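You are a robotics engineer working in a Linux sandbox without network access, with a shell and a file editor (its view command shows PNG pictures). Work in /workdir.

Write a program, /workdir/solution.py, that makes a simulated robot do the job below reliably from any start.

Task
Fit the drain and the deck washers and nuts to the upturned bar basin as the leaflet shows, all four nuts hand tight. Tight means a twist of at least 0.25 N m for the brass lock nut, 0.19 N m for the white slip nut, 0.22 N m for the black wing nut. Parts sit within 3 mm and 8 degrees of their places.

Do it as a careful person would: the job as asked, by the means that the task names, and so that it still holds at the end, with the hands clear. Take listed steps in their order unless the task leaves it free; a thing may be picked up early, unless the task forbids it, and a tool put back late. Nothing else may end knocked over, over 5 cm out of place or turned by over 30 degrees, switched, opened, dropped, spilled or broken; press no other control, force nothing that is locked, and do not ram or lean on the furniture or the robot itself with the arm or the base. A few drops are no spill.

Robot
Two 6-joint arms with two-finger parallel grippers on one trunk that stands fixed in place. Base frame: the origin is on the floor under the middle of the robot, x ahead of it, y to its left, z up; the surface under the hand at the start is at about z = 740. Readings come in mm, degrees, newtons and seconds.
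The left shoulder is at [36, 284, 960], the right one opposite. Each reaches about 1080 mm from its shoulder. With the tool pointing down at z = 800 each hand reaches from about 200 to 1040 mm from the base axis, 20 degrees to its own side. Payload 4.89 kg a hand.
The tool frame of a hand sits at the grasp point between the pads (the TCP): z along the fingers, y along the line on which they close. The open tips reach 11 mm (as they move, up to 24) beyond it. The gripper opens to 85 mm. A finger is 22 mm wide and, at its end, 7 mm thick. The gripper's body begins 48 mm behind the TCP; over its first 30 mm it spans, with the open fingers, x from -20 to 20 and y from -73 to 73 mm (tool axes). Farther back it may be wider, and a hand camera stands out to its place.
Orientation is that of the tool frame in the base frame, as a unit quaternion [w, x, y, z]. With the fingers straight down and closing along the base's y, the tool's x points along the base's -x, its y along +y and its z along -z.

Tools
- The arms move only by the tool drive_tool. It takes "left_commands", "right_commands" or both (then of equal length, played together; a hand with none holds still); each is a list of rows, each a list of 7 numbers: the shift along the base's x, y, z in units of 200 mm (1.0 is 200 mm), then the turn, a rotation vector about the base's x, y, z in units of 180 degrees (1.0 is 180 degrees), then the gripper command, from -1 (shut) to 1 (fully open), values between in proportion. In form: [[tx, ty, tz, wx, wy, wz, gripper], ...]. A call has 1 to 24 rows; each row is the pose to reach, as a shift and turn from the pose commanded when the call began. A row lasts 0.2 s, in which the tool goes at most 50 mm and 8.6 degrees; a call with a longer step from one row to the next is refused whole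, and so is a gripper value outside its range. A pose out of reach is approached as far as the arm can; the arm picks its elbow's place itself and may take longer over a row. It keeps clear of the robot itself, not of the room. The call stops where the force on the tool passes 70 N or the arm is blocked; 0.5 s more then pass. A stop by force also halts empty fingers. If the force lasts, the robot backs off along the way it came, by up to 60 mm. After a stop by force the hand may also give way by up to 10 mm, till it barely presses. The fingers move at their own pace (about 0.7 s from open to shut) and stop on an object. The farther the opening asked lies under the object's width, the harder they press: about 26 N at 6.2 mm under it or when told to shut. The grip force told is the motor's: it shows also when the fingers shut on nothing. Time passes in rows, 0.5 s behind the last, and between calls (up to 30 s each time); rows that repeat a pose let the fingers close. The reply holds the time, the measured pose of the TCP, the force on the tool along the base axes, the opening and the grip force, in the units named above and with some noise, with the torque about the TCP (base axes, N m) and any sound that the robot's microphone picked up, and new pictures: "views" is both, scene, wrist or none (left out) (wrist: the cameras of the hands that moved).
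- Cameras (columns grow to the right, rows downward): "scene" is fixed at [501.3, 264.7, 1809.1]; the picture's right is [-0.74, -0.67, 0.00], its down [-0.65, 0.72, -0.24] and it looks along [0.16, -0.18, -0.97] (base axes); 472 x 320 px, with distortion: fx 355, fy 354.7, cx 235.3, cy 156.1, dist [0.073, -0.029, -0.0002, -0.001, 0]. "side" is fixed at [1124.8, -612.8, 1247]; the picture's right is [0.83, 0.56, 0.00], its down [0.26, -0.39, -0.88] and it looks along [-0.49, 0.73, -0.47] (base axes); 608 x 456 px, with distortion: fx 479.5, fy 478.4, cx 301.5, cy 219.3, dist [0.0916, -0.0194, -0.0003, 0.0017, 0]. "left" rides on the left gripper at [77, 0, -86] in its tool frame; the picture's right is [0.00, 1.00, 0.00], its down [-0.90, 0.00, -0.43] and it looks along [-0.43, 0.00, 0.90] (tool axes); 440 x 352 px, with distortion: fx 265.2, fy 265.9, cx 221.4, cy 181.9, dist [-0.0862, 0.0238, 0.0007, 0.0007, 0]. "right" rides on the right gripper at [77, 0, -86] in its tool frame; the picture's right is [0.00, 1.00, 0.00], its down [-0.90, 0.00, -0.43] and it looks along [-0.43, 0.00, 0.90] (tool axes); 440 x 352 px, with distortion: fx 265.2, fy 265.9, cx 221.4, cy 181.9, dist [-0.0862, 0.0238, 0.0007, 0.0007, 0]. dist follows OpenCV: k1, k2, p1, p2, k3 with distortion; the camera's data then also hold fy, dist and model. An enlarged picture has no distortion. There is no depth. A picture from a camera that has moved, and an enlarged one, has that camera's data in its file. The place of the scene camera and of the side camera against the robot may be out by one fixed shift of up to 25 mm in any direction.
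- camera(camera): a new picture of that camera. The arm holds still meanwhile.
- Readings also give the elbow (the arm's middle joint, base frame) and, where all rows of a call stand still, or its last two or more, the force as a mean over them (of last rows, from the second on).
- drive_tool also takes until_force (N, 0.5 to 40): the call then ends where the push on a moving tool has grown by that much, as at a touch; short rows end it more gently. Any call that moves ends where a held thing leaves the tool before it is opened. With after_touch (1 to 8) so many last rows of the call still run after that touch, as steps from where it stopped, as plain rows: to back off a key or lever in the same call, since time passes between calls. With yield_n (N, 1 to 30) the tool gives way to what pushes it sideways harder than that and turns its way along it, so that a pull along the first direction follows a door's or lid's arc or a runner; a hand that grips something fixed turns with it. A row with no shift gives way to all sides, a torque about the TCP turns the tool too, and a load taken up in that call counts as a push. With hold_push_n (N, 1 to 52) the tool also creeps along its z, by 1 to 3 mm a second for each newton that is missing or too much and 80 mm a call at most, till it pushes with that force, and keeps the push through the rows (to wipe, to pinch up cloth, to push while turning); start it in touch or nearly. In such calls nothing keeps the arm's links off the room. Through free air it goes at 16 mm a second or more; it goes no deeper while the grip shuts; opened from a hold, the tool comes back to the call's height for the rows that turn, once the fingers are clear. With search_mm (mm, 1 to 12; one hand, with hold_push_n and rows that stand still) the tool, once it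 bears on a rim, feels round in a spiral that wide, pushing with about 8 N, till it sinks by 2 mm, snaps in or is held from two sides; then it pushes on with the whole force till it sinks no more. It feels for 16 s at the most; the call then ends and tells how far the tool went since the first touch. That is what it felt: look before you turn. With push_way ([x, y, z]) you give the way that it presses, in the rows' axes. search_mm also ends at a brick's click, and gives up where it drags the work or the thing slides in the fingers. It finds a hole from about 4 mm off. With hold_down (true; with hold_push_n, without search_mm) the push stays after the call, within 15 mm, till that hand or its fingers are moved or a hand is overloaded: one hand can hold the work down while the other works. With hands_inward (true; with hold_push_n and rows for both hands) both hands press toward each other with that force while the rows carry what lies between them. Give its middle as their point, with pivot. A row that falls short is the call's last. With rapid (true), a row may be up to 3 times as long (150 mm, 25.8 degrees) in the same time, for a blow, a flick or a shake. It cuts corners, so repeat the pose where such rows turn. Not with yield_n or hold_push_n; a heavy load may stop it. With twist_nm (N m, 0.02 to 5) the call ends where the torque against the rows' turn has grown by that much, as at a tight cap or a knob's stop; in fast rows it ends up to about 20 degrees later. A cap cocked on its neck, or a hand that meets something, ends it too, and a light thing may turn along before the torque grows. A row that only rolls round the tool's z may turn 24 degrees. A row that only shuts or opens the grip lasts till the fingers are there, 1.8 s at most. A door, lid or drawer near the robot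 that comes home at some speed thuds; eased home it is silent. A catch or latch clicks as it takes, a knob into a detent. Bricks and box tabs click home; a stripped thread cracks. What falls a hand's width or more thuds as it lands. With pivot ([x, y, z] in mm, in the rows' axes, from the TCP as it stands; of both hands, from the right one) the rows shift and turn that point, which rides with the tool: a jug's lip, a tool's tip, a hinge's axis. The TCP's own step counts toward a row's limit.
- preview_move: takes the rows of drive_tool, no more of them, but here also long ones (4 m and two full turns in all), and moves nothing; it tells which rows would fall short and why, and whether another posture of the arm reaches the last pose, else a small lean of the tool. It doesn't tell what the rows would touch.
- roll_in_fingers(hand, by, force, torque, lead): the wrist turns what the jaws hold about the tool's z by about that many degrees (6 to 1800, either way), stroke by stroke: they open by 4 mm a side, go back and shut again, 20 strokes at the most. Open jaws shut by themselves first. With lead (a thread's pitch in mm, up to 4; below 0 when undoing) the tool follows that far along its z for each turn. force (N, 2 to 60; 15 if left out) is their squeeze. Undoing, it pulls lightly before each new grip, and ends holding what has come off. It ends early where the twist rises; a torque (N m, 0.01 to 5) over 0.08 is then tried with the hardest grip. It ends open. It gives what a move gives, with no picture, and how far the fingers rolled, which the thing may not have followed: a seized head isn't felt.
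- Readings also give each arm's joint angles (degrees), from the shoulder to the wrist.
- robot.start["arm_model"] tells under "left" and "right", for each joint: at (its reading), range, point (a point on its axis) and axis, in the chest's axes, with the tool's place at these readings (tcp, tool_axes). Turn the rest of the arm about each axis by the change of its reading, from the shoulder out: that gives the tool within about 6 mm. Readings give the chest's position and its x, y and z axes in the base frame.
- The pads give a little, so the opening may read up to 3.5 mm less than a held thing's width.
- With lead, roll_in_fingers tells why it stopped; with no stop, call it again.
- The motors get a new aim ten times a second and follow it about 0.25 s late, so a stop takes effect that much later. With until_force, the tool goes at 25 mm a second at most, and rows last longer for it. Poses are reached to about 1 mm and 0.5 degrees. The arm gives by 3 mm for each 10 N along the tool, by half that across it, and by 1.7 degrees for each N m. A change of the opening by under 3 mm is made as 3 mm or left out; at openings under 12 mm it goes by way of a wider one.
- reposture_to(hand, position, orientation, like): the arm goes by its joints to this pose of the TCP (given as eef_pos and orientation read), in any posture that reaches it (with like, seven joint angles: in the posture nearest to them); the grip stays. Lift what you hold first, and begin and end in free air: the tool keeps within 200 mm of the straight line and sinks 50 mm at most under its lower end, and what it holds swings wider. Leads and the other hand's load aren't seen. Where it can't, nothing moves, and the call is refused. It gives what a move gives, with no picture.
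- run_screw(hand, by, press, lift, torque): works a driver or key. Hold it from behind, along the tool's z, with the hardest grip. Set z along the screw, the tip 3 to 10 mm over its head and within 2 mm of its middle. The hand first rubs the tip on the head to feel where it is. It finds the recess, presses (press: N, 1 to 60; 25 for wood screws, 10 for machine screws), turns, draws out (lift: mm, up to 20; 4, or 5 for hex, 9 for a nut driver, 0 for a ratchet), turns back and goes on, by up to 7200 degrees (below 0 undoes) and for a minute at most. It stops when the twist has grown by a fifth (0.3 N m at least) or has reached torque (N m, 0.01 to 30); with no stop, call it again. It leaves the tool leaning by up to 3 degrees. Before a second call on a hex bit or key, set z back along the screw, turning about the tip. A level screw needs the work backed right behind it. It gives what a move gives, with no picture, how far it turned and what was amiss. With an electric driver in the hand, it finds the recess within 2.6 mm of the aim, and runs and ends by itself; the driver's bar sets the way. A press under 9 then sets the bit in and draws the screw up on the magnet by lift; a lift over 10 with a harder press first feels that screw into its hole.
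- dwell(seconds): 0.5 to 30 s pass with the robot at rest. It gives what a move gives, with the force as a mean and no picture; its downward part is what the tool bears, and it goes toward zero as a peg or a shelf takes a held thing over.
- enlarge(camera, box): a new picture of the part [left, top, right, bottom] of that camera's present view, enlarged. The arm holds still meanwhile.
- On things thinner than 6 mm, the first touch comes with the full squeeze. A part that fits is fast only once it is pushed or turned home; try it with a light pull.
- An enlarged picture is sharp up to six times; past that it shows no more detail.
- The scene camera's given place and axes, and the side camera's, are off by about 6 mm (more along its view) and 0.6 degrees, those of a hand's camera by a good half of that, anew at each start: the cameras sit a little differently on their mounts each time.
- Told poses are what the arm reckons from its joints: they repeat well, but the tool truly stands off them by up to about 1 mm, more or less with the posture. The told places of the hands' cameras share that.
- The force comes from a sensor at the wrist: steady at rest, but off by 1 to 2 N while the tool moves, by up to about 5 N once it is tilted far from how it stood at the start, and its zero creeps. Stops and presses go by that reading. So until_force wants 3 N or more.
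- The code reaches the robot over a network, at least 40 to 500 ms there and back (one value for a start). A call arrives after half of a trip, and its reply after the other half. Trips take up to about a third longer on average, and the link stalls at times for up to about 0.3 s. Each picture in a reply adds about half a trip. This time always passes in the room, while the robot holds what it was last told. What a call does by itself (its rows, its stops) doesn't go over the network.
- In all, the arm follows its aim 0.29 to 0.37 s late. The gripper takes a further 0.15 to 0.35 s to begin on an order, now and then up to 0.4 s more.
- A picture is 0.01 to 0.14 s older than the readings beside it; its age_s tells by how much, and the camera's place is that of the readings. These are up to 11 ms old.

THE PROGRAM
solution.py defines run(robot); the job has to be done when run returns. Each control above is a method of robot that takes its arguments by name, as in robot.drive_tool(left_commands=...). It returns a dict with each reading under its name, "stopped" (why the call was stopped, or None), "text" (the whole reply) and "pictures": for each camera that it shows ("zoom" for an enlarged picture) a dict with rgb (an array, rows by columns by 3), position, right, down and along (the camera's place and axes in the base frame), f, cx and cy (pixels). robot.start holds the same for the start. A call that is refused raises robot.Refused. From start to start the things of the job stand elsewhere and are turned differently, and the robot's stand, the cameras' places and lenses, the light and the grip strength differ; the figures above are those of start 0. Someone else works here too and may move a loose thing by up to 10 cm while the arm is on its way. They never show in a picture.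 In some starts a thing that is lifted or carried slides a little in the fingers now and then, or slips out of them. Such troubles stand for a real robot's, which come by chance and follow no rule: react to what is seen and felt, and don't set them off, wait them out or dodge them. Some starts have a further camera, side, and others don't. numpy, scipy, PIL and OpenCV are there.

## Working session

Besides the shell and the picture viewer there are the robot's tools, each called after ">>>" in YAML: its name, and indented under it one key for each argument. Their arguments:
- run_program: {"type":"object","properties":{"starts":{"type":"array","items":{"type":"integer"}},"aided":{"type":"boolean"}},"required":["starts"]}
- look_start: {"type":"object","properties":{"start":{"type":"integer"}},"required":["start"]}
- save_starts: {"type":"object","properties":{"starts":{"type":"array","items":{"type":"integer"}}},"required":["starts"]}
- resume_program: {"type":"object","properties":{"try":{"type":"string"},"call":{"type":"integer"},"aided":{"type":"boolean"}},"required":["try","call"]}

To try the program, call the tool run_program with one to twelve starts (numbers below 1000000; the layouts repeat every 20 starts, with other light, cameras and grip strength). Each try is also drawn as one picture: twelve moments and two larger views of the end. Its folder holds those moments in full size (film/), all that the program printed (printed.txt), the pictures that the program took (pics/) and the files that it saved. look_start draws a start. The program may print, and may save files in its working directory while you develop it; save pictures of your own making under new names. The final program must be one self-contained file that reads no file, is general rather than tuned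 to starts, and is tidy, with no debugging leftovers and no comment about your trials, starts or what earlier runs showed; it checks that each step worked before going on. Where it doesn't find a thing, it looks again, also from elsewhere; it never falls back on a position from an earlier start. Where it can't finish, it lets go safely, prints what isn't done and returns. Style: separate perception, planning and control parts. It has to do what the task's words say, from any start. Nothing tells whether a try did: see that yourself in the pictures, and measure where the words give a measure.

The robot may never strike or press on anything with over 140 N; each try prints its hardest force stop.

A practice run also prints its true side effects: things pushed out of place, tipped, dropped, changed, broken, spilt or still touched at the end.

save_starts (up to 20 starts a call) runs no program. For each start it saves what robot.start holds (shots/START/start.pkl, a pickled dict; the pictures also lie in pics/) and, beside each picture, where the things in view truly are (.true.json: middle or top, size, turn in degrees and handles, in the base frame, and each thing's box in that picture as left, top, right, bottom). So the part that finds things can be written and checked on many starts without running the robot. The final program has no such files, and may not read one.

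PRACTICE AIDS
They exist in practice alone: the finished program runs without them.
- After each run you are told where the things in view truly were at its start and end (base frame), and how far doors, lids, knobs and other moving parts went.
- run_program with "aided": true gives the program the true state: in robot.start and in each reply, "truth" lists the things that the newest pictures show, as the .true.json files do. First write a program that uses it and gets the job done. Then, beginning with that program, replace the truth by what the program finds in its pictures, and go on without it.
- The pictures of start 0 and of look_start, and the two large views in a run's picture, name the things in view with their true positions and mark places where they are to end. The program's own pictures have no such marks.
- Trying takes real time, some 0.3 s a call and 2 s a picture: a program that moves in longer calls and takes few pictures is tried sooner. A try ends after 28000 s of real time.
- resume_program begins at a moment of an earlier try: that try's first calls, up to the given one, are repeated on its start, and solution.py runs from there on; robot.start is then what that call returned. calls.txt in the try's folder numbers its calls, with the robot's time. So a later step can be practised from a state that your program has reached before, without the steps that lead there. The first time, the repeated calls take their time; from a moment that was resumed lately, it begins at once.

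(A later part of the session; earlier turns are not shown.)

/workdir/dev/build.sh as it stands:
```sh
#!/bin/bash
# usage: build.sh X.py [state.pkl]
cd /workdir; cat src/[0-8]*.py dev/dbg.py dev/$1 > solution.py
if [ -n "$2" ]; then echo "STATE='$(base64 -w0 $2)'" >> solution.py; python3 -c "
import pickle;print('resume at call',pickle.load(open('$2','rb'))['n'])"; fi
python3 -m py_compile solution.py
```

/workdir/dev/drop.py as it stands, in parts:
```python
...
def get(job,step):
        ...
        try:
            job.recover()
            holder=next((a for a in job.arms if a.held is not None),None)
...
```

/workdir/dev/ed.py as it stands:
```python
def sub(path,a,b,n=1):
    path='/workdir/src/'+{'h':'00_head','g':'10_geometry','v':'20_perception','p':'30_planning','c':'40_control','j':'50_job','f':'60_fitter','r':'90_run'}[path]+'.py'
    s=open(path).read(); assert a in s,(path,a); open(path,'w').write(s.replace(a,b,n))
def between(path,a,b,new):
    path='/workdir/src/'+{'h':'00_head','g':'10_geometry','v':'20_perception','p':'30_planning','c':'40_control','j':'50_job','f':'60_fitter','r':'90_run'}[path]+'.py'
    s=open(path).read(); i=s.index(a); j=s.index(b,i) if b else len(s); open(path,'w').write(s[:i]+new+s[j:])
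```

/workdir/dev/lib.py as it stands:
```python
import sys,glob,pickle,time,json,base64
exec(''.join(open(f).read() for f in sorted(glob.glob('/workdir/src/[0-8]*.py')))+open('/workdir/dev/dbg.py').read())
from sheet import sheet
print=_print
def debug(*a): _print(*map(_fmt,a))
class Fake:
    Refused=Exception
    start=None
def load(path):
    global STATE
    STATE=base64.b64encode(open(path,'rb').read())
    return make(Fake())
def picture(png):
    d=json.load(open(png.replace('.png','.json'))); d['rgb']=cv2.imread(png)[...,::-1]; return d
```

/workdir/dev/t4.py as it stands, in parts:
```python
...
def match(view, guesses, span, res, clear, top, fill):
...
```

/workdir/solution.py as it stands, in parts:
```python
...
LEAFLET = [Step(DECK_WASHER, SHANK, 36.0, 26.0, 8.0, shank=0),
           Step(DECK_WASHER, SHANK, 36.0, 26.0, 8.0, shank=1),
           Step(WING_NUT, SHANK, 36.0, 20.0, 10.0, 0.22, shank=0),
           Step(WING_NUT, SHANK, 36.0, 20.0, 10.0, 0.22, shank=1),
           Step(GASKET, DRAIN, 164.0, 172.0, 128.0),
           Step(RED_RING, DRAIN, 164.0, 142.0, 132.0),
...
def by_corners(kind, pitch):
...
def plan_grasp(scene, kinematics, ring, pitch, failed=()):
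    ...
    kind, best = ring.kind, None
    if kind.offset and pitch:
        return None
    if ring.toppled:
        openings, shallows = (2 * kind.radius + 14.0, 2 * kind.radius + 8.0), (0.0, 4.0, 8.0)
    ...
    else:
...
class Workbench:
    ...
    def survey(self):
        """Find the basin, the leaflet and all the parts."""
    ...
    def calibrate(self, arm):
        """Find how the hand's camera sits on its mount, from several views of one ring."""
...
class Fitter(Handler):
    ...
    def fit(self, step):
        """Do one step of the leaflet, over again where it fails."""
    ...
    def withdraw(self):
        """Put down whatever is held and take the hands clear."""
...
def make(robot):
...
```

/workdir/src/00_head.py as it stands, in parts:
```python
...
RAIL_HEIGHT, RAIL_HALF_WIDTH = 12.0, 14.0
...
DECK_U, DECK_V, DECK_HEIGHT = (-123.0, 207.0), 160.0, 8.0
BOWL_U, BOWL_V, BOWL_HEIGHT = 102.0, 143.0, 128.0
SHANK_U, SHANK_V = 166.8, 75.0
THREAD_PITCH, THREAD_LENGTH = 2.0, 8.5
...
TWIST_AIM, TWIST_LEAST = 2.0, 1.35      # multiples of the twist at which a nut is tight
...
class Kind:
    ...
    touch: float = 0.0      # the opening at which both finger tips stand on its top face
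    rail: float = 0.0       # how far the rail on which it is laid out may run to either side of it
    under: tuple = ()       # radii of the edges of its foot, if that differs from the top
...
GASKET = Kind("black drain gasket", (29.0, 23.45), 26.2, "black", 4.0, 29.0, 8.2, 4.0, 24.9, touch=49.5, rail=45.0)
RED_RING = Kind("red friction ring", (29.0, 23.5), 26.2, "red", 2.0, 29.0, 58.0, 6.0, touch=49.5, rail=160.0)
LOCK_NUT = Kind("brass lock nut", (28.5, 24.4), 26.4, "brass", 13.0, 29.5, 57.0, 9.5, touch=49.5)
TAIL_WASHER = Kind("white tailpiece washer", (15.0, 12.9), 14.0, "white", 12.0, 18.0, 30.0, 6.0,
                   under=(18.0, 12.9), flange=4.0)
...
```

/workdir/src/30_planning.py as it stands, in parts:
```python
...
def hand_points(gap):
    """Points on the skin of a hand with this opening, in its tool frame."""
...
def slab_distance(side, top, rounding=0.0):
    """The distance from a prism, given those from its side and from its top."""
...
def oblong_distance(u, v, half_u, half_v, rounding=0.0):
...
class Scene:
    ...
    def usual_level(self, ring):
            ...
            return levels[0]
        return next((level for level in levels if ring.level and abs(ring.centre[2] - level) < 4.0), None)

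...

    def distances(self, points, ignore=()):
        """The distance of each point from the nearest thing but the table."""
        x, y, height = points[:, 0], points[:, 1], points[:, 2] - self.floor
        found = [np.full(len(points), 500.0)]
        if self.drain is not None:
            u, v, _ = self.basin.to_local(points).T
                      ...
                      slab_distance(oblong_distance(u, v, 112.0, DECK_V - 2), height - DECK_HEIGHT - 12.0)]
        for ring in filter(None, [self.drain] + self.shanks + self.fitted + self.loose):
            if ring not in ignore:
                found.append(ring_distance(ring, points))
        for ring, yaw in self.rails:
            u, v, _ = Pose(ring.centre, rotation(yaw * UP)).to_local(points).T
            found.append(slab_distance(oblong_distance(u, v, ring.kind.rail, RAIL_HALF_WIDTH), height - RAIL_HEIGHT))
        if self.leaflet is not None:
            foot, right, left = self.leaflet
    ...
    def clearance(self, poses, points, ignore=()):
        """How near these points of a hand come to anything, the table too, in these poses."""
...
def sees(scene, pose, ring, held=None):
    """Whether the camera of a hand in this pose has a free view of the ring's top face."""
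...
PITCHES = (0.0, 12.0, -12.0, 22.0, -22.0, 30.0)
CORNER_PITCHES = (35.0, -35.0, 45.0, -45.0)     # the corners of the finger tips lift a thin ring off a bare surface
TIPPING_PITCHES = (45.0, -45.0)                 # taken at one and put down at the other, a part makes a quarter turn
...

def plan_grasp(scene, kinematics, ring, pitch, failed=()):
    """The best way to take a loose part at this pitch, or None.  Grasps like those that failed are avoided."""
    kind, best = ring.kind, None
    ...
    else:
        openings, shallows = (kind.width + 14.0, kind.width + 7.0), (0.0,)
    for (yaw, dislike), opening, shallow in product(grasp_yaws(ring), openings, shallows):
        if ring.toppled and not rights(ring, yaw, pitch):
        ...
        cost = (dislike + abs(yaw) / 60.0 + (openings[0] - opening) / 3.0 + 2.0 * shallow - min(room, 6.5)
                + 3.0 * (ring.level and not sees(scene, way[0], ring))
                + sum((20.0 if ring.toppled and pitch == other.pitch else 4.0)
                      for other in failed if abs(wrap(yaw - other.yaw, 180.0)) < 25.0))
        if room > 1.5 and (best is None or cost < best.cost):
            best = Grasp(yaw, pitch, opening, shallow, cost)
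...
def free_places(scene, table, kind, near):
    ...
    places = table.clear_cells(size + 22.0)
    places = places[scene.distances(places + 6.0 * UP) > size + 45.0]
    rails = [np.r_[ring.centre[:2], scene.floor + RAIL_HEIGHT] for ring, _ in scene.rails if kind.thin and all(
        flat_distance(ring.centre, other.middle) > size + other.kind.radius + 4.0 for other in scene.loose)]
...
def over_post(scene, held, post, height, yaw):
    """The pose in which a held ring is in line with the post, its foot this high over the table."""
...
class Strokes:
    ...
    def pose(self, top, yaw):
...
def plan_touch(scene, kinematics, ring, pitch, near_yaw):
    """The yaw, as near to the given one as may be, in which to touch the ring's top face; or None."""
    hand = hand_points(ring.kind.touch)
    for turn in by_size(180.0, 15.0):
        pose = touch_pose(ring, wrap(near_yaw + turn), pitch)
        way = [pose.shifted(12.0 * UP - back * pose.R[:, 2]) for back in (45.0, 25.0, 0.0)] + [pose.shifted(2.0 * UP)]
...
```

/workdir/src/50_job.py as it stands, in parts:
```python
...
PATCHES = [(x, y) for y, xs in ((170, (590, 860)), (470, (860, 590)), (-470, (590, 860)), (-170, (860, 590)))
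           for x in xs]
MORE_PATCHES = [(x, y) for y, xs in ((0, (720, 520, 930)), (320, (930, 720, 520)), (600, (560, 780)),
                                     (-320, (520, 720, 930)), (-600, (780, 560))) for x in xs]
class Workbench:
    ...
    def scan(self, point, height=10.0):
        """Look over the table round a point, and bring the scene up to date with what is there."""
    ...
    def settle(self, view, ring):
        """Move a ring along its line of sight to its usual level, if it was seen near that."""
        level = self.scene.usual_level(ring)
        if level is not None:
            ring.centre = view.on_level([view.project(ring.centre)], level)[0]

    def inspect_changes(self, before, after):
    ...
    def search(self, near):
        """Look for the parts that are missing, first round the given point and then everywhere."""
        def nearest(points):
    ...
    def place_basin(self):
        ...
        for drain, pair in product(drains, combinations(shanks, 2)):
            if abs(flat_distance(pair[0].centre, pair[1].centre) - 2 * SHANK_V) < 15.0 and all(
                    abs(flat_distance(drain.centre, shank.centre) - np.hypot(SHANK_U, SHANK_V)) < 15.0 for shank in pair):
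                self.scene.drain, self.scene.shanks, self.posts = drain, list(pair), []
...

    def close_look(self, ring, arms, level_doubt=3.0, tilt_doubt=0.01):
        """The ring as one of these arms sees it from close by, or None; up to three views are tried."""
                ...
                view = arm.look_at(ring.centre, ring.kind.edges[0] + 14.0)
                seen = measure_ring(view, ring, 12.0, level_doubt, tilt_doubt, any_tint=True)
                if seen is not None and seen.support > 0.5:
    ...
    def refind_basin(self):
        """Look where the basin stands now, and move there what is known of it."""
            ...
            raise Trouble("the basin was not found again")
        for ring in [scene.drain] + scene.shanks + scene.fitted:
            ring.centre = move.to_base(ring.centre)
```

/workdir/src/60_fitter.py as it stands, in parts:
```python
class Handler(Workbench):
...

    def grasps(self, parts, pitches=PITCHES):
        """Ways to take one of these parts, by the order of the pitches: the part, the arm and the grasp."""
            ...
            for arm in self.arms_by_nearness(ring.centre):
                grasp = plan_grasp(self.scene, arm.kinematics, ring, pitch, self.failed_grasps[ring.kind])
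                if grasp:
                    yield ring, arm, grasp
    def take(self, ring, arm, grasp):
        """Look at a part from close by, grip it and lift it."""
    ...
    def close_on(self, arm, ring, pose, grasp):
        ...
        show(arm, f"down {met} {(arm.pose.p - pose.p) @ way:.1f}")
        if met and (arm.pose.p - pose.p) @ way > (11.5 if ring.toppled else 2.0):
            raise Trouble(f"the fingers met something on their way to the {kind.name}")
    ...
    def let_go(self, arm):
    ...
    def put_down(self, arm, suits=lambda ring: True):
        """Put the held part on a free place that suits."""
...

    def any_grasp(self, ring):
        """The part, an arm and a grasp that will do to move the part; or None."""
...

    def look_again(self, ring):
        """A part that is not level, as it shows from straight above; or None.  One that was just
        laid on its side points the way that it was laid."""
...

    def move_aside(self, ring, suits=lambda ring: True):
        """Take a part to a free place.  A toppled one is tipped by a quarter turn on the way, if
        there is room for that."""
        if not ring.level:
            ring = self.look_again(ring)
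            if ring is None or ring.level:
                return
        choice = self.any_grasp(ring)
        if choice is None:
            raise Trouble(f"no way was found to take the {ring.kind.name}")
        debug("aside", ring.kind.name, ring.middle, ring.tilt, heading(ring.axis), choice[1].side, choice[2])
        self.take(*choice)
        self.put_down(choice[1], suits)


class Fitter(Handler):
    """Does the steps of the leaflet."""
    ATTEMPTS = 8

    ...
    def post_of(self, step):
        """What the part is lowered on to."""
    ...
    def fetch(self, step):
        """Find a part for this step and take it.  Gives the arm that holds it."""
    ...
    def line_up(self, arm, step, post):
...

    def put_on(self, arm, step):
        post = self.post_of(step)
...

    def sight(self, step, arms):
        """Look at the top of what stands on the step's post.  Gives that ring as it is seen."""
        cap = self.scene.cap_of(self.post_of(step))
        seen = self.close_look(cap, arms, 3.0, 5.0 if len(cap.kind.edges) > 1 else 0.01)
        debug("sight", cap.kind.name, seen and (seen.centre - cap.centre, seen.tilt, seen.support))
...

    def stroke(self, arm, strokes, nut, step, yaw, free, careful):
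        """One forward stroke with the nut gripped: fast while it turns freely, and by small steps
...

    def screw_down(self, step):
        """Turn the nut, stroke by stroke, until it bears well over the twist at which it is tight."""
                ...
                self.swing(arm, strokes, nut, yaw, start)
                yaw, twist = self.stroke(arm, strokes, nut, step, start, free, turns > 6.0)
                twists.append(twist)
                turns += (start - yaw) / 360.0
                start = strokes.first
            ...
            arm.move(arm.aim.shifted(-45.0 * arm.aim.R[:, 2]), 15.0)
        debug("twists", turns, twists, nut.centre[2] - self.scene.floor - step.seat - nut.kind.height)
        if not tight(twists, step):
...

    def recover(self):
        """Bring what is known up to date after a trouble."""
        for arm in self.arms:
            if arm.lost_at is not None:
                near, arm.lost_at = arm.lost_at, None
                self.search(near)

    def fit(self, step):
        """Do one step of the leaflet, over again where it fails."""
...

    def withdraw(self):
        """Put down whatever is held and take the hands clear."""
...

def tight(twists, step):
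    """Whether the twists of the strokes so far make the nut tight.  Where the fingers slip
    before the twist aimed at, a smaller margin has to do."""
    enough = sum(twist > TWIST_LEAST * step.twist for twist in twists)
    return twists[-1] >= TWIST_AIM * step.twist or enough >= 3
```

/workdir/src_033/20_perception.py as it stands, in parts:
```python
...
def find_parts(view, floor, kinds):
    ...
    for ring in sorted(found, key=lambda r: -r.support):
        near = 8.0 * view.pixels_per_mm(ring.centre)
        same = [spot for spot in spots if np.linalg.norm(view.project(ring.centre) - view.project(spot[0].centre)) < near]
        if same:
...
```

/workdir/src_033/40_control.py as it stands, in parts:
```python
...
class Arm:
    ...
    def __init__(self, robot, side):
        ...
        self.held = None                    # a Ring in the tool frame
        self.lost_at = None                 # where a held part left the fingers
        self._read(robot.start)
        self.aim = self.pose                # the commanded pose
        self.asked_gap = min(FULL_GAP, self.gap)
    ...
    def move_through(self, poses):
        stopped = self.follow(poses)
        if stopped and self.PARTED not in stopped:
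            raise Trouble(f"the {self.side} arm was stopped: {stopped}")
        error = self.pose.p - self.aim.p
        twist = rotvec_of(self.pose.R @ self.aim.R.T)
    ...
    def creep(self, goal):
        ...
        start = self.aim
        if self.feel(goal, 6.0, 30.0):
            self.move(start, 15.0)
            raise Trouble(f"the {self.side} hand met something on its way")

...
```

```bash
cd /workdir/runs; for s in 400 414 412 403 410; do echo == $s; grep -B4 -A9 -m1 "Trying again" 033_start$s/log.txt | grep -v STATE | cut -c1-210; done
```

```text
== 400
[130 283s] SECURED steel deck washer -0.39
[139 320s] hover black wing nut left -56.00 0.00 0.00 [614.9 459.5 776. ] ([615.5 459.  775.6], 0.09, 0.93)
[142 325s] down False -0.5 p [615.4 458.9 782.8] yaw -55.95 F [ 0.1 -0.4  0.5] T (0.07, 0.03, 0.04) gap 44.40 
[145 330s] PRINT Trying again: the fingers missed the black wing nut.
[149 340s] confirm ((black wing nut, 0.85)) ((black wing nut, [571.4 486.2 773.6], 0.68, 0.98))
[155 361s] hover black wing nut left -24.97 0.00 0.00 [571. 486. 776.] ([571.4 486.1 775.6], 0.28, 0.97)
[158 366s] down False 0.3 p [572.  486.  783.6] yaw -24.96 F [ 0.  -0.2  0.1] T (0.05, 0.00, 0.01) gap 44.80 
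[161 370s] held ([-0.4  0.2 -0.3], 0.17, 0.92) gap 30.00
[164 381s] post -140.00 10.00 [774.1 152.6 776. ] ([ 0.6 -0.2 -0.1], 1.00)
[165 381s] held ([ 0.   0.  -0.1], 0.09, 0.82) gap 30.00
[168 388s] lowered 17.35 True [ 0.  -0.6  0.5]
[173 394s] sight black wing nut ([-0.1 -0.2 -1.8], 0.09, 0.94)
== 414
[189 440s] resting black wing nut ([ 857.5 -394.6  768.4], 11.52, -31.58, 0.36)
[189 440s] confirm ((black wing nut, 0.53)) ()
[193 459s] hover black wing nut right -2.29 0.00 0.00 [ 883.7 -283.6  776. ] ([ 883.9 -284.   775.6], 0.30, 0.98)
[196 465s] down False -0.3 p [ 884.2 -283.6  783. ] yaw -2.64 F [0.2 0.  0.7] T (0.02, 0.03, 0.00) gap 44.00 
[199 470s] PRINT Trying again: the fingers missed the black wing nut.
[203 487s] confirm ((black wing nut, 0.84)) ((black wing nut, [ 825.6 -274.8  773.6], 1.08, 0.95))
[204 487s] resting black wing nut ([ 860.4 -397.   765.3], 3.71, -157.47, 0.36)
[204 487s] confirm ((black wing nut, 0.50)) ()
[210 511s] hover black wing nut right 23.19 0.00 0.00 [ 825.3 -274.9  776. ] ([ 825.5 -274.4  775.6], 0.07, 0.97)
[213 517s] down False 0.2 p [ 825.2 -274.2  783.5] yaw 23.07 F [0.3 0.3 0.9] T (-0.04, 0.04, 0.00) gap 44.00 
[216 520s] held ([ 0.3  0.3 -0.2], 0.08, 0.88) gap 29.90
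[219 531s] post 0.00 10.00 [688.  28. 776.] ([0. 0. 0.], 1.00)
[220 531s] held ([-0.1 -0.   0.1], 0.15, 0.86) gap 29.90
== 412
[602 1234s] SECURED chrome tailpiece 0.00
[609 1266s] hover white slip nut right 0.00 -12.00 0.00 [ 883.3 -260.9  757. ] ([ 883.8 -261.1  756.5], 0.39, 0.95)
[612 1271s] down True 6.0 p [ 886.3 -261.1  772.7] yaw -0.19 F [1.2 0.7 1.3] T (-0.18, 0.16, 0.00) gap 68.50 stopped in row 4 (right hand): the force on the tool changed by as much as was asked; the commanded p
[614 1273s] PRINT Trying again: the fingers met something on their way to the white slip nut.
[618 1286s] confirm ((white slip nut, 0.91)) ((white slip nut, [ 894.2 -314.9  756.4], 0.47, 0.92))
[624 1308s] hover white slip nut right -30.00 -12.00 0.00 [ 894.  -314.8  757. ] ([ 894.2 -315.1  756.8], 0.14, 0.95)
[627 1313s] down False 0.2 p [ 895.9 -316.   767.2] yaw -29.93 F [1.  0.3 0.1] T (-0.08, 0.17, 0.04) gap 67.90 
[630 1316s] held ([-0.2 -0.4  0.1], 0.13, 0.85) gap 53.30
[632 1322s] post -100.00 192.00 [ 747.7  136.4 1005. ] ([-0.5 -0.4 -0.3], 0.79)
[633 1322s] held ([-0.1  0.   0.1], 0.14, 0.81) gap 53.30
[638 1340s] lowered 191.91 False [ 0.2  1.3 -0.1]
[643 1351s] sight chrome tailpiece ([ 0.4  0.  -0.7], 0.04, 0.92)
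== 403
[443 928s] inspect [707.  478.8 740. ] left
[443 928s] resting white tailpiece washer ([706.8 478.4 754.3], 29.54, -148.08, 0.90)
[443 928s] aside white tailpiece washer [706.8 478.4 754.3] 29.54 -148.08 left Grasp(yaw=np.float64(0.0), pitch=0.0, opening=44.0, shallow=0.0, cost=np.float64(-6.5))
[449 944s] down False -0.2 p [696.6 472.6 774.7] yaw 3.69 F [-0.1  0.8  0.4] T (-0.14, -0.04, -0.08) gap 44.70 
[452 948s] PRINT Trying again: the fingers missed the white tailpiece washer.
[456 962s] confirm ((white tailpiece washer, 0.78)) ((white tailpiece washer, [625.5 464.2 751.2], 0.87, 0.97))
[461 981s] hover brass lock nut left 0.00 0.00 0.00 [738.7 498.6 753. ] ([738.6 497.9 752.9], 0.14, 0.94)
[464 987s] down False 0.0 p [738.4 498.3 763.1] yaw 0.11 F [ 0.9 -0.6  0.3] T (0.08, 0.12, 0.01) gap 71.30 
[467 990s] held ([-0.1  0.1 -0.1], 0.77, 0.84) gap 56.80
[470 998s] post 0.00 134.00 [676.   89.6 901. ] ([ 0.2 -0.   0.1], 1.00)
[471 998s] held ([ 0.  0. -0.], 0.14, 0.78) gap 56.80
[474 1006s] lowered 142.85 True [ 0.5 -0.3  0.3]
[478 1010s] sight drain ([-0.1  0.   0.3], 2.38, 1.00)
== 410
[453 948s] touch left 0.00 0.03 0.12 [-0.5  0.4  0.9]
[455 950s] SECURED red friction ring 0.12
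[462 987s] hover brass lock nut left 0.00 0.00 0.00 [636.8 521.1 753. ] None
[462 987s] PRINT Trying again: the brass lock nut is not where it was.
[466 1003s] confirm ((brass lock nut, 0.71), (chrome tailpiece, 0.66)) ((brass lock nut, [707.5 485.5 751.8], 0.44, 0.93))
[472 1023s] hover brass lock nut left -30.00 0.00 0.00 [707.  485.6 753. ] ([706.7 485.6 752.6], 0.22, 0.92)
[475 1028s] down False -0.1 p [706.9 485.7 762.7] yaw -30.27 F [ 0.1 -0.4  0.5] T (0.07, 0.02, 0.00) gap 71.20 
[478 1031s] held ([ 0.1 -0.1 -0.1], 0.10, 0.81) gap 56.70
[481 1038s] post 0.00 134.00 [739.5  79.8 901. ] ([0.  0.  0.1], 1.00)
[482 1038s] held ([-0.  0.  0.], 0.15, 0.83) gap 56.70
[485 1046s] lowered 142.44 True [-0.3  0.2  0.7]
[489 1049s] sight drain ([-0.1 -0.1  0.1], 1.37, 1.00)
```

```bash
cd /workdir/dev; cat > /tmp/e4.py <<'EOF'
import sys; sys.path.insert(0,'/workdir/dev')
from ed import *
sub('h','touch=49.5, rail=160.0)','touch=49.5, rail=80.0)')
sub('h','# how far the rail on which it is laid out may run to either side of it','# how far the rail on which it is laid out runs to either side of it at least')
sub('p','''        for ring, yaw in self.rails:
            u, v, _ = Pose(ring.centre, rotation(yaw * UP)).to_local(points).T
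            found.append(slab_distance(oblong_distance(u, v, ring.kind.rail, RAIL_HALF_WIDTH), height - RAIL_HEIGHT))
''','''        found.append(self.rail_distances(points))
''')
sub('p','''    def distances(self, points, ignore=()):''','''    def rail_distances(self, points, stretch=1.0):
        """The distance of each point from the rails.  Stretched, they are as long as they may be."""
        found = [np.full(len(points), 500.0)]
        for ring, yaw in self.rails:
            u, v, _ = Pose(ring.centre, rotation(yaw * UP)).to_local(points).T
            found.append(slab_distance(oblong_distance(u, v, stretch * ring.kind.rail, RAIL_HALF_WIDTH),
                                       points[:, 2] - self.floor - RAIL_HEIGHT))
        return np.min(found, axis=0)

    def distances(self, points, ignore=()):''')
sub('p','''        found = [np.full(len(points), 500.0)]
        if self.drain is not None:''','''        found = [self.rail_distances(points)]
        if self.drain is not None:''')
sub('p','''        found.append(self.rail_distances(points))
''','')
sub('p','''    places = places[scene.distances(places + 6.0 * UP) > size + 45.0]
''','''    low = places + 6.0 * UP
    places = places[np.minimum(scene.distances(low), scene.rail_distances(low, 2.0)) > size + 45.0]
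''')
sub('p','''        openings, shallows = (kind.width + 14.0, kind.width + 7.0), (0.0,)
''','''        openings = (kind.width + 14.0, kind.width + 7.0)
        shallows = (0.0, min(6.0, kind.depth - 3.0)) if cramped and not kind.thin else (0.0,)
''')
sub('p','''def plan_grasp(scene, kinematics, ring, pitch, failed=()):
    """The best way to take a loose part at this pitch, or None.  Grasps like those that failed are avoided."""''','''def plan_grasp(scene, kinematics, ring, pitch, failed=(), cramped=False):
    """The best way to take a loose part at this pitch, or None.  Grasps like those that failed are
    avoided.  Where it is cramped, the fingers may take it shallow and graze what is next to it."""''')
sub('p','''                + 3.0 * (ring.level and not sees(scene, way[0], ring))
''','''                + 3.0 * (ring.level and not sees(scene, way[0], ring))
                + 3.0 * (scene.rail_distances(pose.to_base(hand_points(opening)), 2.0).min() < 1.0)
''')
sub('p','if room > 1.5 and (best is None','if room > (-1.5 if cramped else 1.5) and (best is None')
sub('p','''        return next((level for level in levels if ring.level and abs(ring.centre[2] - level) < 4.0), None)''','''        return next((level for level in levels if ring.level and abs(ring.centre[2] - level) < 5.0), None)''')
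sub('j','''        """Move a ring along its line of sight to its usual level, if it was seen near that."""''','''        """Lay a ring flat at its usual level, along its line of sight, if it was seen near that."""''')
sub('j','''            ring.centre = view.on_level([view.project(ring.centre)], level)[0]
''','''            ring.centre, ring.axis = view.on_level([view.project(ring.centre)], level)[0], UP
''')
sub('f','def grasps(self, parts, pitches=PITCHES):','def grasps(self, parts, pitches=PITCHES, cramped=False):')
sub('f','self.failed_grasps[ring.kind])\n','self.failed_grasps[ring.kind], cramped)\n')
sub('f','(11.5 if ring.toppled else 2.0):','(11.5 if ring.toppled else max(2.0, grasp.shallow + 0.5)):')
between('f','    def any_grasp(','    def look_again','''    def any_grasp(self, ring, cramped=False):
        """The part, an arm and a grasp that will do to move the part; or None."""
        if ring.toppled:
            choices = self.grasps([ring], TIPPING_PITCHES + PITCHES, cramped)
            return min(choices, key=lambda choice: choice[2].cost, default=None)
        return next(self.grasps([ring], (CORNER_PITCHES if ring.kind.thin and cramped else ()) + PITCHES
                                + (CORNER_PITCHES if ring.kind.thin else ()), cramped), None)

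''')
sub('f','''"""A part that is not level, as it shows from straight above; or None.''','''"""A part as it shows from straight above; or None.''')
between('f','    def move_aside(','class Fitter','''    def move_aside(self, ring, suits=lambda ring: True):
        """Take a part to a free place, unless a new look shows that it suits where it is.  A toppled
        one is tipped by a quarter turn on the way, if there is room for that."""
        if not ring.level or not self.any_grasp(ring):
            ring = self.look_again(ring)
            if ring is None or ring.level and suits(ring):
                return
        choice = self.any_grasp(ring) or self.any_grasp(ring, cramped=True)
        if choice is None:
            raise Trouble(f"no way was found to take the {ring.kind.name}")
        debug("aside", ring.kind.name, ring.middle, ring.tilt, heading(ring.axis), choice[1].side, choice[2])
        self.take(*choice)
        self.put_down(choice[1], suits)


''')
# twist readings
between('f','    def stroke(','    def screw_down','''    def stroke(self, arm, strokes, nut, step, yaw, free, twists, careful):
        """One forward stroke with the nut gripped: fast while it turns freely, and by small steps
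        once it resists.  The twists that it bears are added to the list.  Gives the yaw reached."""
        creep = arm.twist_about(nut.centre) - np.interp(yaw, *free)
        arm.set_gap(nut.kind.width - 8.0)
        gripped, stiff = arm.grips(nut.kind), careful
        while gripped and yaw > strokes.last + 2.0 and not tight(twists, step):
            if stiff:
                yaw = self.turn(arm, strokes, nut, step, yaw, -3.5, 3.5)[0]
                twists.append(arm.twist_about(nut.centre) - np.interp(yaw, *free) - creep)
                debug("   twist", yaw, twists[-1], arm.gap)
            else:
                drift = free[1][free[0] < yaw].max() - np.interp(yaw, *free)
                yaw, stiff = self.turn(arm, strokes, nut, step, yaw, strokes.last - yaw, min(strokes.rate, 12.0),
                                       twist_nm=0.18 + max(0.0, drift))
        arm.set_gap(strokes.opening)
        if not gripped:
            raise Trouble(f"the fingers missed the {nut.kind.name}")
        return yaw

''')
sub('f','''                yaw, twist = self.stroke(arm, strokes, nut, step, start, free, turns > 6.0)
                twists.append(twist)
''','''                yaw = self.stroke(arm, strokes, nut, step, start, free, twists, turns > 6.0)
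''')
sub('f','debug("twists", turns, twists, nut','debug("twists", turns, (0.0, max(twists)), nut')
between('f','def tight(',None,'''def tight(twists, step):
    """Whether the twists that a nut has borne make it tight.  Where the fingers slip round it
    before the twist aimed at, a smaller margin that was read many times has to do."""
    return max(twists) >= TWIST_AIM * step.twist or sum(twist > TWIST_LEAST * step.twist for twist in twists) >= 6
''')
EOF
python3 /tmp/e4.py; cat > t9.py <<'EOF'
from lib import *
for run,st,kind in (('033_start407','576',TAIL_WASHER),('033_start409','379',GASKET),('033_start414','1000',TAIL_WASHER)):
    job=load(f'../runs/{run}/state_trouble{st}.pkl'); sc=job.scene
    ring=next(r for r in sc.loose if r.kind is kind)
    if kind is GASKET: ring.centre[2]=756; ring.axis=UP
    t=time.time(); print(run,job.any_grasp(ring),job.any_grasp(ring,True),time.time()-t)
EOF
python3 t9.py | sed 's/np.float64//g; s/<lib.Arm object at [0-9a-fx]*>//g; s/Kind([^)]*)[^)]*)[^)]*)//g' | cut -c1-600
```

```text
033_start407 (Ring(kind=, centre=array([544.7, 405.3, 758.2]), axis=array([-0.4, -0. ,  0.9]), support=0.9270833333333334, wings=0.0), , Grasp(yaw=(10.0), pitch=0.0, opening=44.0, shallow=0.0, cost=(-4.1869088597334825))) (Ring(kind=, centre=array([544.7, 405.3, 758.2]), axis=array([-0.4, -0. ,  0.9]), support=0.9270833333333334, wings=0.0), , Grasp(yaw=(10.0), pitch=0.0, opening=44.0, shallow=0.0, cost=(-4.1869088597334825))) 0.828333854675293
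033_start409 (Ring(kind=, centre=array([600.4, 359.4, 756. ]), axis=array([0., 0., 1.]), support=0.7916666666666666, wings=0.0), , Grasp(yaw=(0.0), pitch=0.0, opening=15.2, shallow=3.0, cost=(2.980840350012805))) (Ring(kind=, centre=array([600.4, 359.4, 756. ]), axis=array([0., 0., 1.]), support=0.7916666666666666, wings=0.0), , Grasp(yaw=(0.0), pitch=0.0, opening=15.2, shallow=3.0, cost=(2.980840350012805))) 0.32669878005981445
033_start414 (Ring(kind=, centre=array([914.1, 199.1, 752. ]), axis=array([-0., -0.,  1.]), support=0.9166666666666666, wings=0.0), , Grasp(yaw=(0.0), pitch=0.0, opening=44.0, shallow=0.0, cost=(-3.5))) (Ring(kind=, centre=array([914.1, 199.1, 752. ]), axis=array([-0., -0.,  1.]), support=0.9166666666666666, wings=0.0), , Grasp(yaw=(0.0), pitch=0.0, opening=44.0, shallow=0.0, cost=(-3.5))) 0.9641764163970947
```

```bash
cd /workdir/dev; cat > /tmp/e5.py <<'EOF'
import sys; sys.path.insert(0,'/workdir/dev')
from ed import *
sub('f','''        return next(self.grasps([ring], (CORNER_PITCHES if ring.kind.thin and cramped else ()) + PITCHES
                                + (CORNER_PITCHES if ring.kind.thin else ()), cramped), None)
''','''        return next(self.grasps([ring], PITCHES + (CORNER_PITCHES if ring.kind.thin else ()), cramped), None)
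''')
sub('p','''    if kind.offset and pitch:
        return None
    if ring.toppled:''','''    if kind.offset and pitch or cramped and kind.thin and not by_corners(kind, pitch):
        return None
    if ring.toppled:''')
sub('p','if cramped and not kind.thin else (0.0,)','if cramped else (0.0,)')
EOF
python3 /tmp/e5.py; cat > final.py <<'EOF'
import glob,re,ast,sys
out=[]
for f in sorted(glob.glob('/workdir/src/*.py')):
    for l in open(f).read().split('\n')[:-1]:
        if re.match(r'\s*(debug|show|troubled)\(',l): continue
        out.append(l)
s='\n'.join(out)+'\n'
tree=ast.parse(s)
open(sys.argv[1] if len(sys.argv)>1 else '/workdir/solution.py','w').write(s)
names={n.id for n in ast.walk(tree) if isinstance(n,ast.Name) and isinstance(n.ctx,ast.Load)}|{n.attr for n in ast.walk(tree) if isinstance(n,ast.Attribute) and isinstance(n.ctx,ast.Load)}
for n in ast.walk(tree):
    defs=[a.asname or a.name for a in n.names] if isinstance(n,(ast.Import,ast.ImportFrom)) else [n.name] if isinstance(n,(ast.FunctionDef,ast.ClassDef)) else [n.id] if isinstance(n,ast.Name) and isinstance(n.ctx,ast.Store) else [n.attr] if isinstance(n,ast.Attribute) and isinstance(n.ctx,ast.Store) else []
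    for d in defs:
        if d not in names and d not in('_','run','__init__'): print('unused',d,n.lineno)
import builtins
known={n.id for n in ast.walk(tree) if isinstance(n,ast.Name) and isinstance(n.ctx,ast.Store)}|{n.name for n in ast.walk(tree) if isinstance(n,(ast.FunctionDef,ast.ClassDef,ast.ExceptHandler))}|{n.arg for n in ast.walk(tree) if isinstance(n,ast.arg)}|{a.asname or a.name for n in ast.walk(tree) if isinstance(n,(ast.Import,ast.ImportFrom)) for a in n.names}|set(dir(builtins))
print('undefined',{n.id for n in ast.walk(tree) if isinstance(n,ast.Name)}-known)
print(len(out),'lines; long:',[(i+1,len(l)) for i,l in enumerate(out) if len(l)>120])
EOF
python3 final.py /workdir/tmp/final.py
cat > basin.py <<'EOF'
def run(robot):
    job = make(robot); job.survey()
    for arm in job.arms: job.calibrate(arm)
    def shove(d,turn):
        sc=job.scene; c=sc.drain.centre.copy(); M=rotation(turn*UP)
        for r in [sc.drain]+sc.shanks+sc.fitted: r.centre=c+M@(r.centre-c)+np.r_[d,0]
    try:
        shove((-30,40),5); job.fit(LEAFLET[0]); job.fit(LEAFLET[1])
        shove((35,-50),-8); job.fit(LEAFLET[2])
        shove((50,20),0); job.fit(LEAFLET[4])
    except Trouble as t: print('Stopping',t)
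    job.withdraw()
EOF
./build.sh basin.py
```

```text
undefined set()
2122 lines; long: [(590, 121), (652, 122), (905, 125), (906, 127), (1249, 129), (1577, 126), (1587, 122)]
```

>>> run_program:
  starts: [402,408]

```text
start 402: the program ran to its end; ended at 536 s after 210 calls; force stops 0; side effects: none; picture: runs/034_start402/film.png
truly, at the start (base frame, mm): upturned bar basin middle [811.0, -79.0, 822.0], turned -91.0 degrees; black drain gasket middle [650.0, 210.0, 754.0], turned -90.0 degrees; red friction ring middle [749.0, 206.0, 753.0], turned -93.0 degrees; white tailpiece washer middle [781.0, 159.0, 746.0], turned -63.0 degrees; chrome tailpiece middle [850.0, -309.0, 790.0], turned -1.0 degrees; steel deck washer middle [658.0, -280.0, 753.0], turned -90.0 degrees; steel deck washer middle [726.0, -280.0, 753.0], turned -90.0 degrees; brass lock nut middle [651.0, 392.0, 746.0], turned 81.0 degrees; white slip nut middle [650.0, -390.0, 748.0], turned -28.0 degrees; black wing nut middle [578.0, 170.0, 758.0], turned 94.0 degrees; black wing nut middle [920.0, -422.0, 758.0], turned -33.0 degrees
truly, at the end (base frame, mm): upturned bar basin middle [811.0, -79.0, 822.0], turned -91.0 degrees; black drain gasket middle [650.0, 210.0, 754.0], turned -90.0 degrees; red friction ring middle [749.0, 206.0, 753.0], turned -93.0 degrees; white tailpiece washer middle [781.0, 159.0, 746.0], turned -63.0 degrees; chrome tailpiece middle [850.0, -309.0, 790.0], turned -1.0 degrees; steel deck washer middle [687.0, -3.0, 749.0], turned -50.0 degrees; steel deck washer middle [685.0, -152.0, 749.0], turned -62.0 degrees; brass lock nut middle [651.0, 392.0, 746.0], turned 81.0 degrees; white slip nut middle [650.0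, -390.0, 748.0], turned -28.0 degrees; black wing nut middle [576.0, -32.0, 758.0], turned -171.0 degrees; black wing nut middle [920.0, -422.0, 758.0], turned -33.0 degrees
[120] Trying again: the tap shank was not where it had been.
[188] Trying again: the left hand met something on its way.
[190] Trying again: the left hand met something on its way.
[192] Trying again: the left hand met something on its way.
[195] Trying again: the left hand met something on its way.
[197] Trying again: the left hand met something on its way.
[199] Trying again: the left hand met something on its way.
[201] Trying again: the left hand met something on its way.
[203] Trying again: the left hand met something on its way.
[203] Stopping the black wing nut could not be fitted

start 408: the program ran to its end; ended at 676 s after 312 calls; force stops 0; side effects: none; picture: runs/034_start408/film.png
truly, at the start (base frame, mm): upturned bar basin middle [709.0, 157.0, 822.0], turned 93.0 degrees; black drain gasket middle [637.0, 410.0, 754.0], turned -86.0 degrees; red friction ring middle [740.0, 410.0, 753.0], turned -90.0 degrees; white tailpiece washer middle [775.0, 445.0, 746.0], turned 176.0 degrees; chrome tailpiece middle [812.0, -65.0, 790.0], turned -80.0 degrees; steel deck washer middle [658.0, -80.0, 753.0], turned -90.0 degrees; steel deck washer middle [726.0, -80.0, 753.0], turned -90.0 degrees; brass lock nut middle [877.0, 483.0, 746.0], turned -141.0 degrees; white slip nut middle [912.0, -169.0, 748.0], turned -16.0 degrees; black wing nut middle [660.0, 526.0, 758.0], turned -124.0 degrees; black wing nut middle [582.0, -177.0, 758.0], turned -128.0 degrees
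truly, at the end (base frame, mm): upturned bar basin middle [708.0, 157.0, 822.0], turned 93.0 degrees; black drain gasket middle [667.0, 154.0, 870.0], turned -80.0 degrees; red friction ring middle [740.0, 410.0, 753.0], turned -90.0 degrees; white tailpiece washer middle [775.0, 445.0, 746.0], turned 176.0 degrees; chrome tailpiece middle [812.0, -65.0, 790.0], turned -80.0 degrees; steel deck washer middle [837.0, 89.0, 749.0], turned 50.0 degrees; steel deck washer middle [829.0, 239.0, 749.0], turned 50.0 degrees; brass lock nut middle [877.0, 483.0, 746.0], turned -141.0 degrees; white slip nut middle [912.0, -169.0, 748.0], turned -16.0 degrees; black wing nut middle [829.0, 239.0, 768.0], turned 133.0 degrees; black wing nut middle [582.0, -177.0, 758.0], turned -128.0 degrees
[100] Trying again: the tap shank was not where it had been.
[182] Trying again: the tap shank was not where it had been.
[290] Trying again: the drain was not where it had been.
```

```bash
cd /workdir/dev; cat > /tmp/e6.py <<'EOF'
import sys; sys.path.insert(0,'/workdir/dev')
from ed import *
sub('c','''        self.lost_at = None                 # where a held part left the fingers
''','''        self.lost_at = None                 # where a held part left the fingers
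        self.bumped_at = None               # where the hand met something that should not have been there
''')
sub('c','''        if stopped and self.PARTED not in stopped:
''','''        if stopped and self.PARTED not in stopped:
            self.bumped_at = self.pose.p
''')
sub('c','''        if self.feel(goal, 6.0, 30.0):
''','''        if self.feel(goal, 6.0, 30.0):
            self.bumped_at = self.pose.p
''')
sub('f','''        for arm in self.arms:
            if arm.lost_at is not None:''','''        for arm in self.arms:
            if arm.bumped_at is not None:
                near, arm.bumped_at = arm.bumped_at, None
                self.refind_basin()
                self.scan(near)
            if arm.lost_at is not None:''')
sub('j','''        for ring in [scene.drain] + scene.shanks + scene.fitted:
            ring.centre = move.to_base(ring.centre)''','''        if any(flat_distance(move.to_base(cap.centre), cap.centre) > 4.0 for cap in caps):
            for ring in [scene.drain] + scene.shanks + scene.fitted:
                ring.centre = move.to_base(ring.centre)''')
EOF
python3 /tmp/e6.py; python3 final.py /workdir/tmp/final.py; awk 'length>120' ../tmp/final.py; grep -n "HOVER = \|^def sees" ../src/30_planning.py
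```

```text
undefined set()
2130 lines; long: [(590, 121), (652, 122), (905, 125), (906, 127), (1249, 129), (1580, 126), (1590, 122)]
    return [(spot.min(axis=0) + spot.max(axis=0)) / 2 for spot in sorted(spots, key=len, reverse=True) if len(spot) > 50]
        same = [spot for spot in spots if np.linalg.norm(view.project(ring.centre) - view.project(spot[0].centre)) < near]
            found += [slab_distance(oblong_distance(u, v, BOWL_U - taper, BOWL_V - taper, 25.0), height - BOWL_HEIGHT, 14.0),
                      slab_distance(oblong_distance(u - np.mean(DECK_U), v, np.ptp(DECK_U) / 2, DECK_V), height - DECK_HEIGHT),
        if kinematics.reaches(way) and scene.clearance(way, hand) > 1.0 and scene.clearance(way, hand[hand[:, 2] < -30.0]) > 6.0:
        for point in nearest(self.glances)[:3] + nearest(PATCHES)[:3] + around + nearest(PATCHES)[3:] + nearest(MORE_PATCHES):
                    abs(flat_distance(drain.centre, shank.centre) - np.hypot(SHANK_U, SHANK_V)) < 15.0 for shank in pair):
273:def sees(scene, pose, ring, held=None):
316:HOVER = 55.0            # how far over its grasp a hand stops to look
```

```bash
cd /workdir/dev; cat > /tmp/e7.py <<'EOF'
import sys; sys.path.insert(0,'/workdir/dev')
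from ed import *
sub('v','''    return [(spot.min(axis=0) + spot.max(axis=0)) / 2 for spot in sorted(spots, key=len, reverse=True) if len(spot) > 50]''','''    spots = sorted((spot for spot in spots if len(spot) > 50), key=len, reverse=True)
    return [(spot.min(axis=0) + spot.max(axis=0)) / 2 for spot in spots]''')
sub('v','''        near = 8.0 * view.pixels_per_mm(ring.centre)
        same = [spot for spot in spots if np.linalg.norm(view.project(ring.centre) - view.project(spot[0].centre)) < near]''','''        pixel, near = view.project(ring.centre), 8.0 * view.pixels_per_mm(ring.centre)
        same = [spot for spot in spots if np.linalg.norm(view.project(spot[0].centre) - pixel) < near]''')
between('p','            found += [slab_distance(oblong_distance(u, v, BOWL_U','        for ring in filter(None','''            bowl = oblong_distance(u, v, BOWL_U - taper, BOWL_V - taper, 25.0)
            deck = oblong_distance(u - np.mean(DECK_U), v, np.ptp(DECK_U) / 2, DECK_V)
            ribs = oblong_distance(u, v, 112.0, DECK_V - 2)
            found += [slab_distance(bowl, height - BOWL_HEIGHT, 14.0), slab_distance(deck, height - DECK_HEIGHT),
                      slab_distance(ribs, height - DECK_HEIGHT - 12.0)]
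''')
sub('p','''    hand = hand_points(ring.kind.touch)
''','''    hand = hand_points(ring.kind.touch)
    body = hand[hand[:, 2] < -30.0]
''')
sub('p','scene.clearance(way, hand[hand[:, 2] < -30.0]) > 6.0:','scene.clearance(way, body) > 6.0:')
sub('j','''        for point in nearest(self.glances)[:3] + nearest(PATCHES)[:3] + around + nearest(PATCHES)[3:] + nearest(MORE_PATCHES):''','''        patches = nearest(PATCHES)
        for point in nearest(self.glances)[:3] + patches[:3] + around + patches[3:] + nearest(MORE_PATCHES):''')
sub('j','''            if abs(flat_distance(pair[0].centre, pair[1].centre) - 2 * SHANK_V) < 15.0 and all(
                    abs(flat_distance(drain.centre, shank.centre) - np.hypot(SHANK_U, SHANK_V)) < 15.0 for shank in pair):''','''            sides = [flat_distance(a.centre, b.centre) for a, b in combinations((drain, *pair), 2)]
            if np.allclose(sides, [np.hypot(SHANK_U, SHANK_V)] * 2 + [2 * SHANK_V], rtol=0.0, atol=15.0):''')
sub('j','def close_look(self, ring, arms, level_doubt=3.0, tilt_doubt=0.01):','def close_look(self, ring, arms, level_doubt, tilt_doubt, any_tint=False):')
sub('j','level_doubt, tilt_doubt, any_tint=True)','level_doubt, tilt_doubt, any_tint)')
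sub('f','5.0 if len(cap.kind.edges) > 1 else 0.01)','5.0 if len(cap.kind.edges) > 1 else 0.01, any_tint=True)')
between('f','    def put_on(','    def sight(','''    def as_put_on(self, step):
        """The part as it rests on its post: on its seat or, if it is a nut, on the start of the thread."""
        height = step.seat + step.kind.height + (THREAD_LENGTH if step.twist else 0.0)
        return Ring(step.kind, np.r_[self.post_of(step).centre[:2], self.scene.floor + height])

    def note_put_on(self, step):
        self.placed[step] = self.as_put_on(step)
        self.scene.fitted.append(self.placed[step])

    def put_on(self, arm, step):
        post = self.post_of(step)
        yaw, low = self.line_up(arm, step, post)
        top = over_post(self.scene, arm.held, post, step.entry + 18.0, yaw).p[2]
        went_on = self.lower(arm, step, post, yaw, low)
        if went_on:
            self.let_go(arm)
            self.note_put_on(step)
        arm.move(arm.aim.shifted((top - arm.aim.p[2]) * UP), 20.0)
        if not went_on:
            raise Trouble(f"the {step.kind.name} did not go on")

    def seen_on_post(self, step):
        """The step's part, if a close look shows it on its post; else None."""
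        guess = self.as_put_on(step)
        seen = self.close_look(guess, self.last_used_first(), 6.0, 10.0)
        debug("on post", seen and (seen.centre - guess.centre, seen.tilt, seen.support))
        return seen if seen and flat_distance(seen.centre, guess.centre) < 8.0 else None

    def take_off(self, step):
        """Start over with a part that does not sit right: lift it off its post, or count it as lost."""
        seen = self.seen_on_post(step)
        self.scene.fitted.remove(self.placed.pop(step))
        if seen and (choice := self.any_grasp(seen)):
            self.scene.loose.append(seen)
            self.take(*choice)
        elif seen:
            self.note_put_on(step)

''')
between('f','    def recover(','    def withdraw','''    def recover(self, step):
        """Bring what is known up to date after a trouble.  A part that was lost over its post may
        have gone on to it."""
        for arm in self.arms:
            if arm.bumped_at is not None:
                near, arm.bumped_at = arm.bumped_at, None
                self.refind_basin()
                self.scan(near)
            if arm.lost_at is not None:
                near, arm.lost_at = arm.lost_at, None
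                if flat_distance(near, self.post_of(step).centre) < 30.0 and self.seen_on_post(step):
                    self.note_put_on(step)
                else:
                    self.search(near)

    def fit(self, step):
        """Do one step of the leaflet, over again where it fails."""
        checks = 0
        for _ in range(self.ATTEMPTS):
            try:
                self.recover(step)
                if checks >= 2 and not step.twist:
                    checks = 0
                    self.take_off(step)
                if step not in self.placed:
                    holder = next((arm for arm in self.arms if arm.held is not None), None)
                    if holder is not None and holder.held.kind is not step.kind:
                        self.put_down(holder)
                        holder = None
                    self.put_on(holder or self.fetch(step), step)
                checks += 1
                self.secure(step)
            except Missing:
                raise
            except Trouble as trouble:
                print(f"Trying again: {trouble}.")
                troubled(self)
            else:
                self.done.append(step)
                return
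        raise Trouble(f"the {step.kind.name} could not be fitted")

''')
sub('f','    ATTEMPTS = 8','    ATTEMPTS = 10')
EOF
python3 /tmp/e7.py; python3 final.py /workdir/tmp/final.py; sed -i 's/job.recover()/job.recover(step)/' drop.py
cat > late.py <<'EOF'
# test: parts let go just over their posts; tp washer and tailpiece taken off again
def run(robot):
    job = make(robot); job.survey()
    for arm in job.arms: job.calibrate(arm)
    lower=job.lower; secure=job.secure; seen=set(); fails=Counter()
    def lower2(arm,step,post,yaw,low):
        i=LEAFLET.index(step)
        if i not in seen and i in (0,2,5,6,8,9):
            seen.add(i); keep=arm.asked_gap; held=arm.held; arm.held=None; arm.set_gap(arm.gap+8); arm.set_gap(arm.gap); arm.lost_at=arm.pose.to_base(held.centre)
            raise Trouble('test slip')
        return lower(arm,step,post,yaw,low)
    def secure2(step):
        i=LEAFLET.index(step)
        if i in (1,7,8) and fails[i]<2: fails[i]+=1; raise Trouble('test check')
        return secure(step)
    job.lower=lower2; job.secure=secure2
    global troubled
    troubled=lambda b:None
    try:
        for step in LEAFLET: job.fit(step)
        print('ALL DONE')
    except Trouble as t: print('Stopping',t)
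    job.withdraw()
EOF
./build.sh late.py
```

```text
undefined set()
2167 lines; long: []
```

>>> run_program:
  starts: [404,406]

```text
start 404: the program ran to its end; ended at 1658 s after 762 calls; force stops 0; side effects: none; picture: runs/035_start404/film.png
truly, at the start (base frame, mm): upturned bar basin middle [775.0, 69.0, 822.0], turned -81.0 degrees; black drain gasket middle [645.0, 307.0, 754.0], turned -88.0 degrees; red friction ring middle [740.0, 310.0, 753.0], turned -90.0 degrees; white tailpiece washer middle [557.0, 351.0, 746.0], turned -112.0 degrees; chrome tailpiece middle [848.0, -267.0, 790.0], turned 3.0 degrees; steel deck washer middle [658.0, -180.0, 753.0], turned -90.0 degrees; steel deck washer middle [726.0, -180.0, 753.0], turned -90.0 degrees; brass lock nut middle [754.0, 443.0, 746.0], turned -142.0 degrees; white slip nut middle [775.0, -327.0, 748.0], turned 75.0 degrees; black wing nut middle [853.0, 442.0, 758.0], turned 31.0 degrees; black wing nut middle [864.0, -195.0, 758.0], turned -104.0 degrees
truly, at the end (base frame, mm): upturned bar basin middle [775.0, 68.0, 822.0], turned -81.0 degrees; black drain gasket middle [817.0, 74.0, 870.0], turned -88.0 degrees; red friction ring middle [817.0, 76.0, 873.0], turned -90.0 degrees; white tailpiece washer middle [557.0, 351.0, 746.0], turned -112.0 degrees; chrome tailpiece middle [848.0, -267.0, 790.0], turned 3.0 degrees; steel deck washer middle [640.0, 124.0, 749.0], turned -130.0 degrees; steel deck washer middle [663.0, -25.0, 749.0], turned -88.0 degrees; brass lock nut middle [754.0, 443.0, 746.0], turned -142.0 degrees; white slip nut middle [775.0, -327.0, 748.0], turned 75.0 degrees; black wing nut middle [640.0, 124.0, 768.0], turned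 -12.0 degrees; black wing nut middle [663.0, -25.0, 768.0], turned 168.0 degrees
[95] Trying again: test slip.
[130] Trying again: test check.
[130] Trying again: test check.
[143] Trying again: the fingers missed the steel deck washer.
[178] Trying again: test slip.
[443] Trying again: test slip.
[761] Stopping the red friction ring was not found

start 406: the program ran to its end; ended at 3524 s after 1830 calls; force stops 0; side effects: none; picture: runs/035_start406/film.png
truly, at the start (base frame, mm): upturned bar basin middle [673.0, -61.0, 822.0], turned -95.0 degrees; black drain gasket middle [600.0, 210.0, 754.0], turned -90.0 degrees; red friction ring middle [697.0, 211.0, 753.0], turned -92.0 degrees; white tailpiece washer middle [811.0, 371.0, 746.0], turned 70.0 degrees; chrome tailpiece middle [559.0, -367.0, 790.0], turned 172.0 degrees; steel deck washer middle [608.0, -280.0, 753.0], turned -90.0 degrees; steel deck washer middle [671.0, -284.0, 753.0], turned -92.0 degrees; brass lock nut middle [892.0, 351.0, 746.0], turned -133.0 degrees; white slip nut middle [777.0, -513.0, 748.0], turned 76.0 degrees; black wing nut middle [836.0, 154.0, 758.0], turned -79.0 degrees; black wing nut middle [812.0, -374.0, 758.0], turned 52.0 degrees
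truly, at the end (base frame, mm): upturned bar basin middle [673.0, -61.0, 822.0], turned -95.0 degrees; black drain gasket middle [714.0, -66.0, 870.0], turned -91.0 degrees; red friction ring middle [714.0, -65.0, 873.0], turned -92.0 degrees; white tailpiece washer middle [811.0, 371.0, 746.0], turned 70.0 degrees; chrome tailpiece middle [559.0, -367.0, 790.0], turned 172.0 degrees; steel deck washer middle [555.0, 24.0, 749.0], turned -50.0 degrees; steel deck washer middle [543.0, -125.0, 749.0], turned -102.0 degrees; brass lock nut middle [892.0, 351.0, 746.0], turned -133.0 degrees; white slip nut middle [777.0, -513.0, 748.0], turned 76.0 degrees; black wing nut middle [555.0, 24.0, 768.0], turned -17.0 degrees; black wing nut middle [542.0, -125.0, 768.0], turned -66.0 degrees
[120] Trying again: test slip.
[155] Trying again: test check.
[155] Trying again: test check.
[209] Trying again: test slip.
[325] Trying again: the fingers missed the black wing nut.
[500] Trying again: test slip.
[1829] Stopping the red friction ring was not found
```

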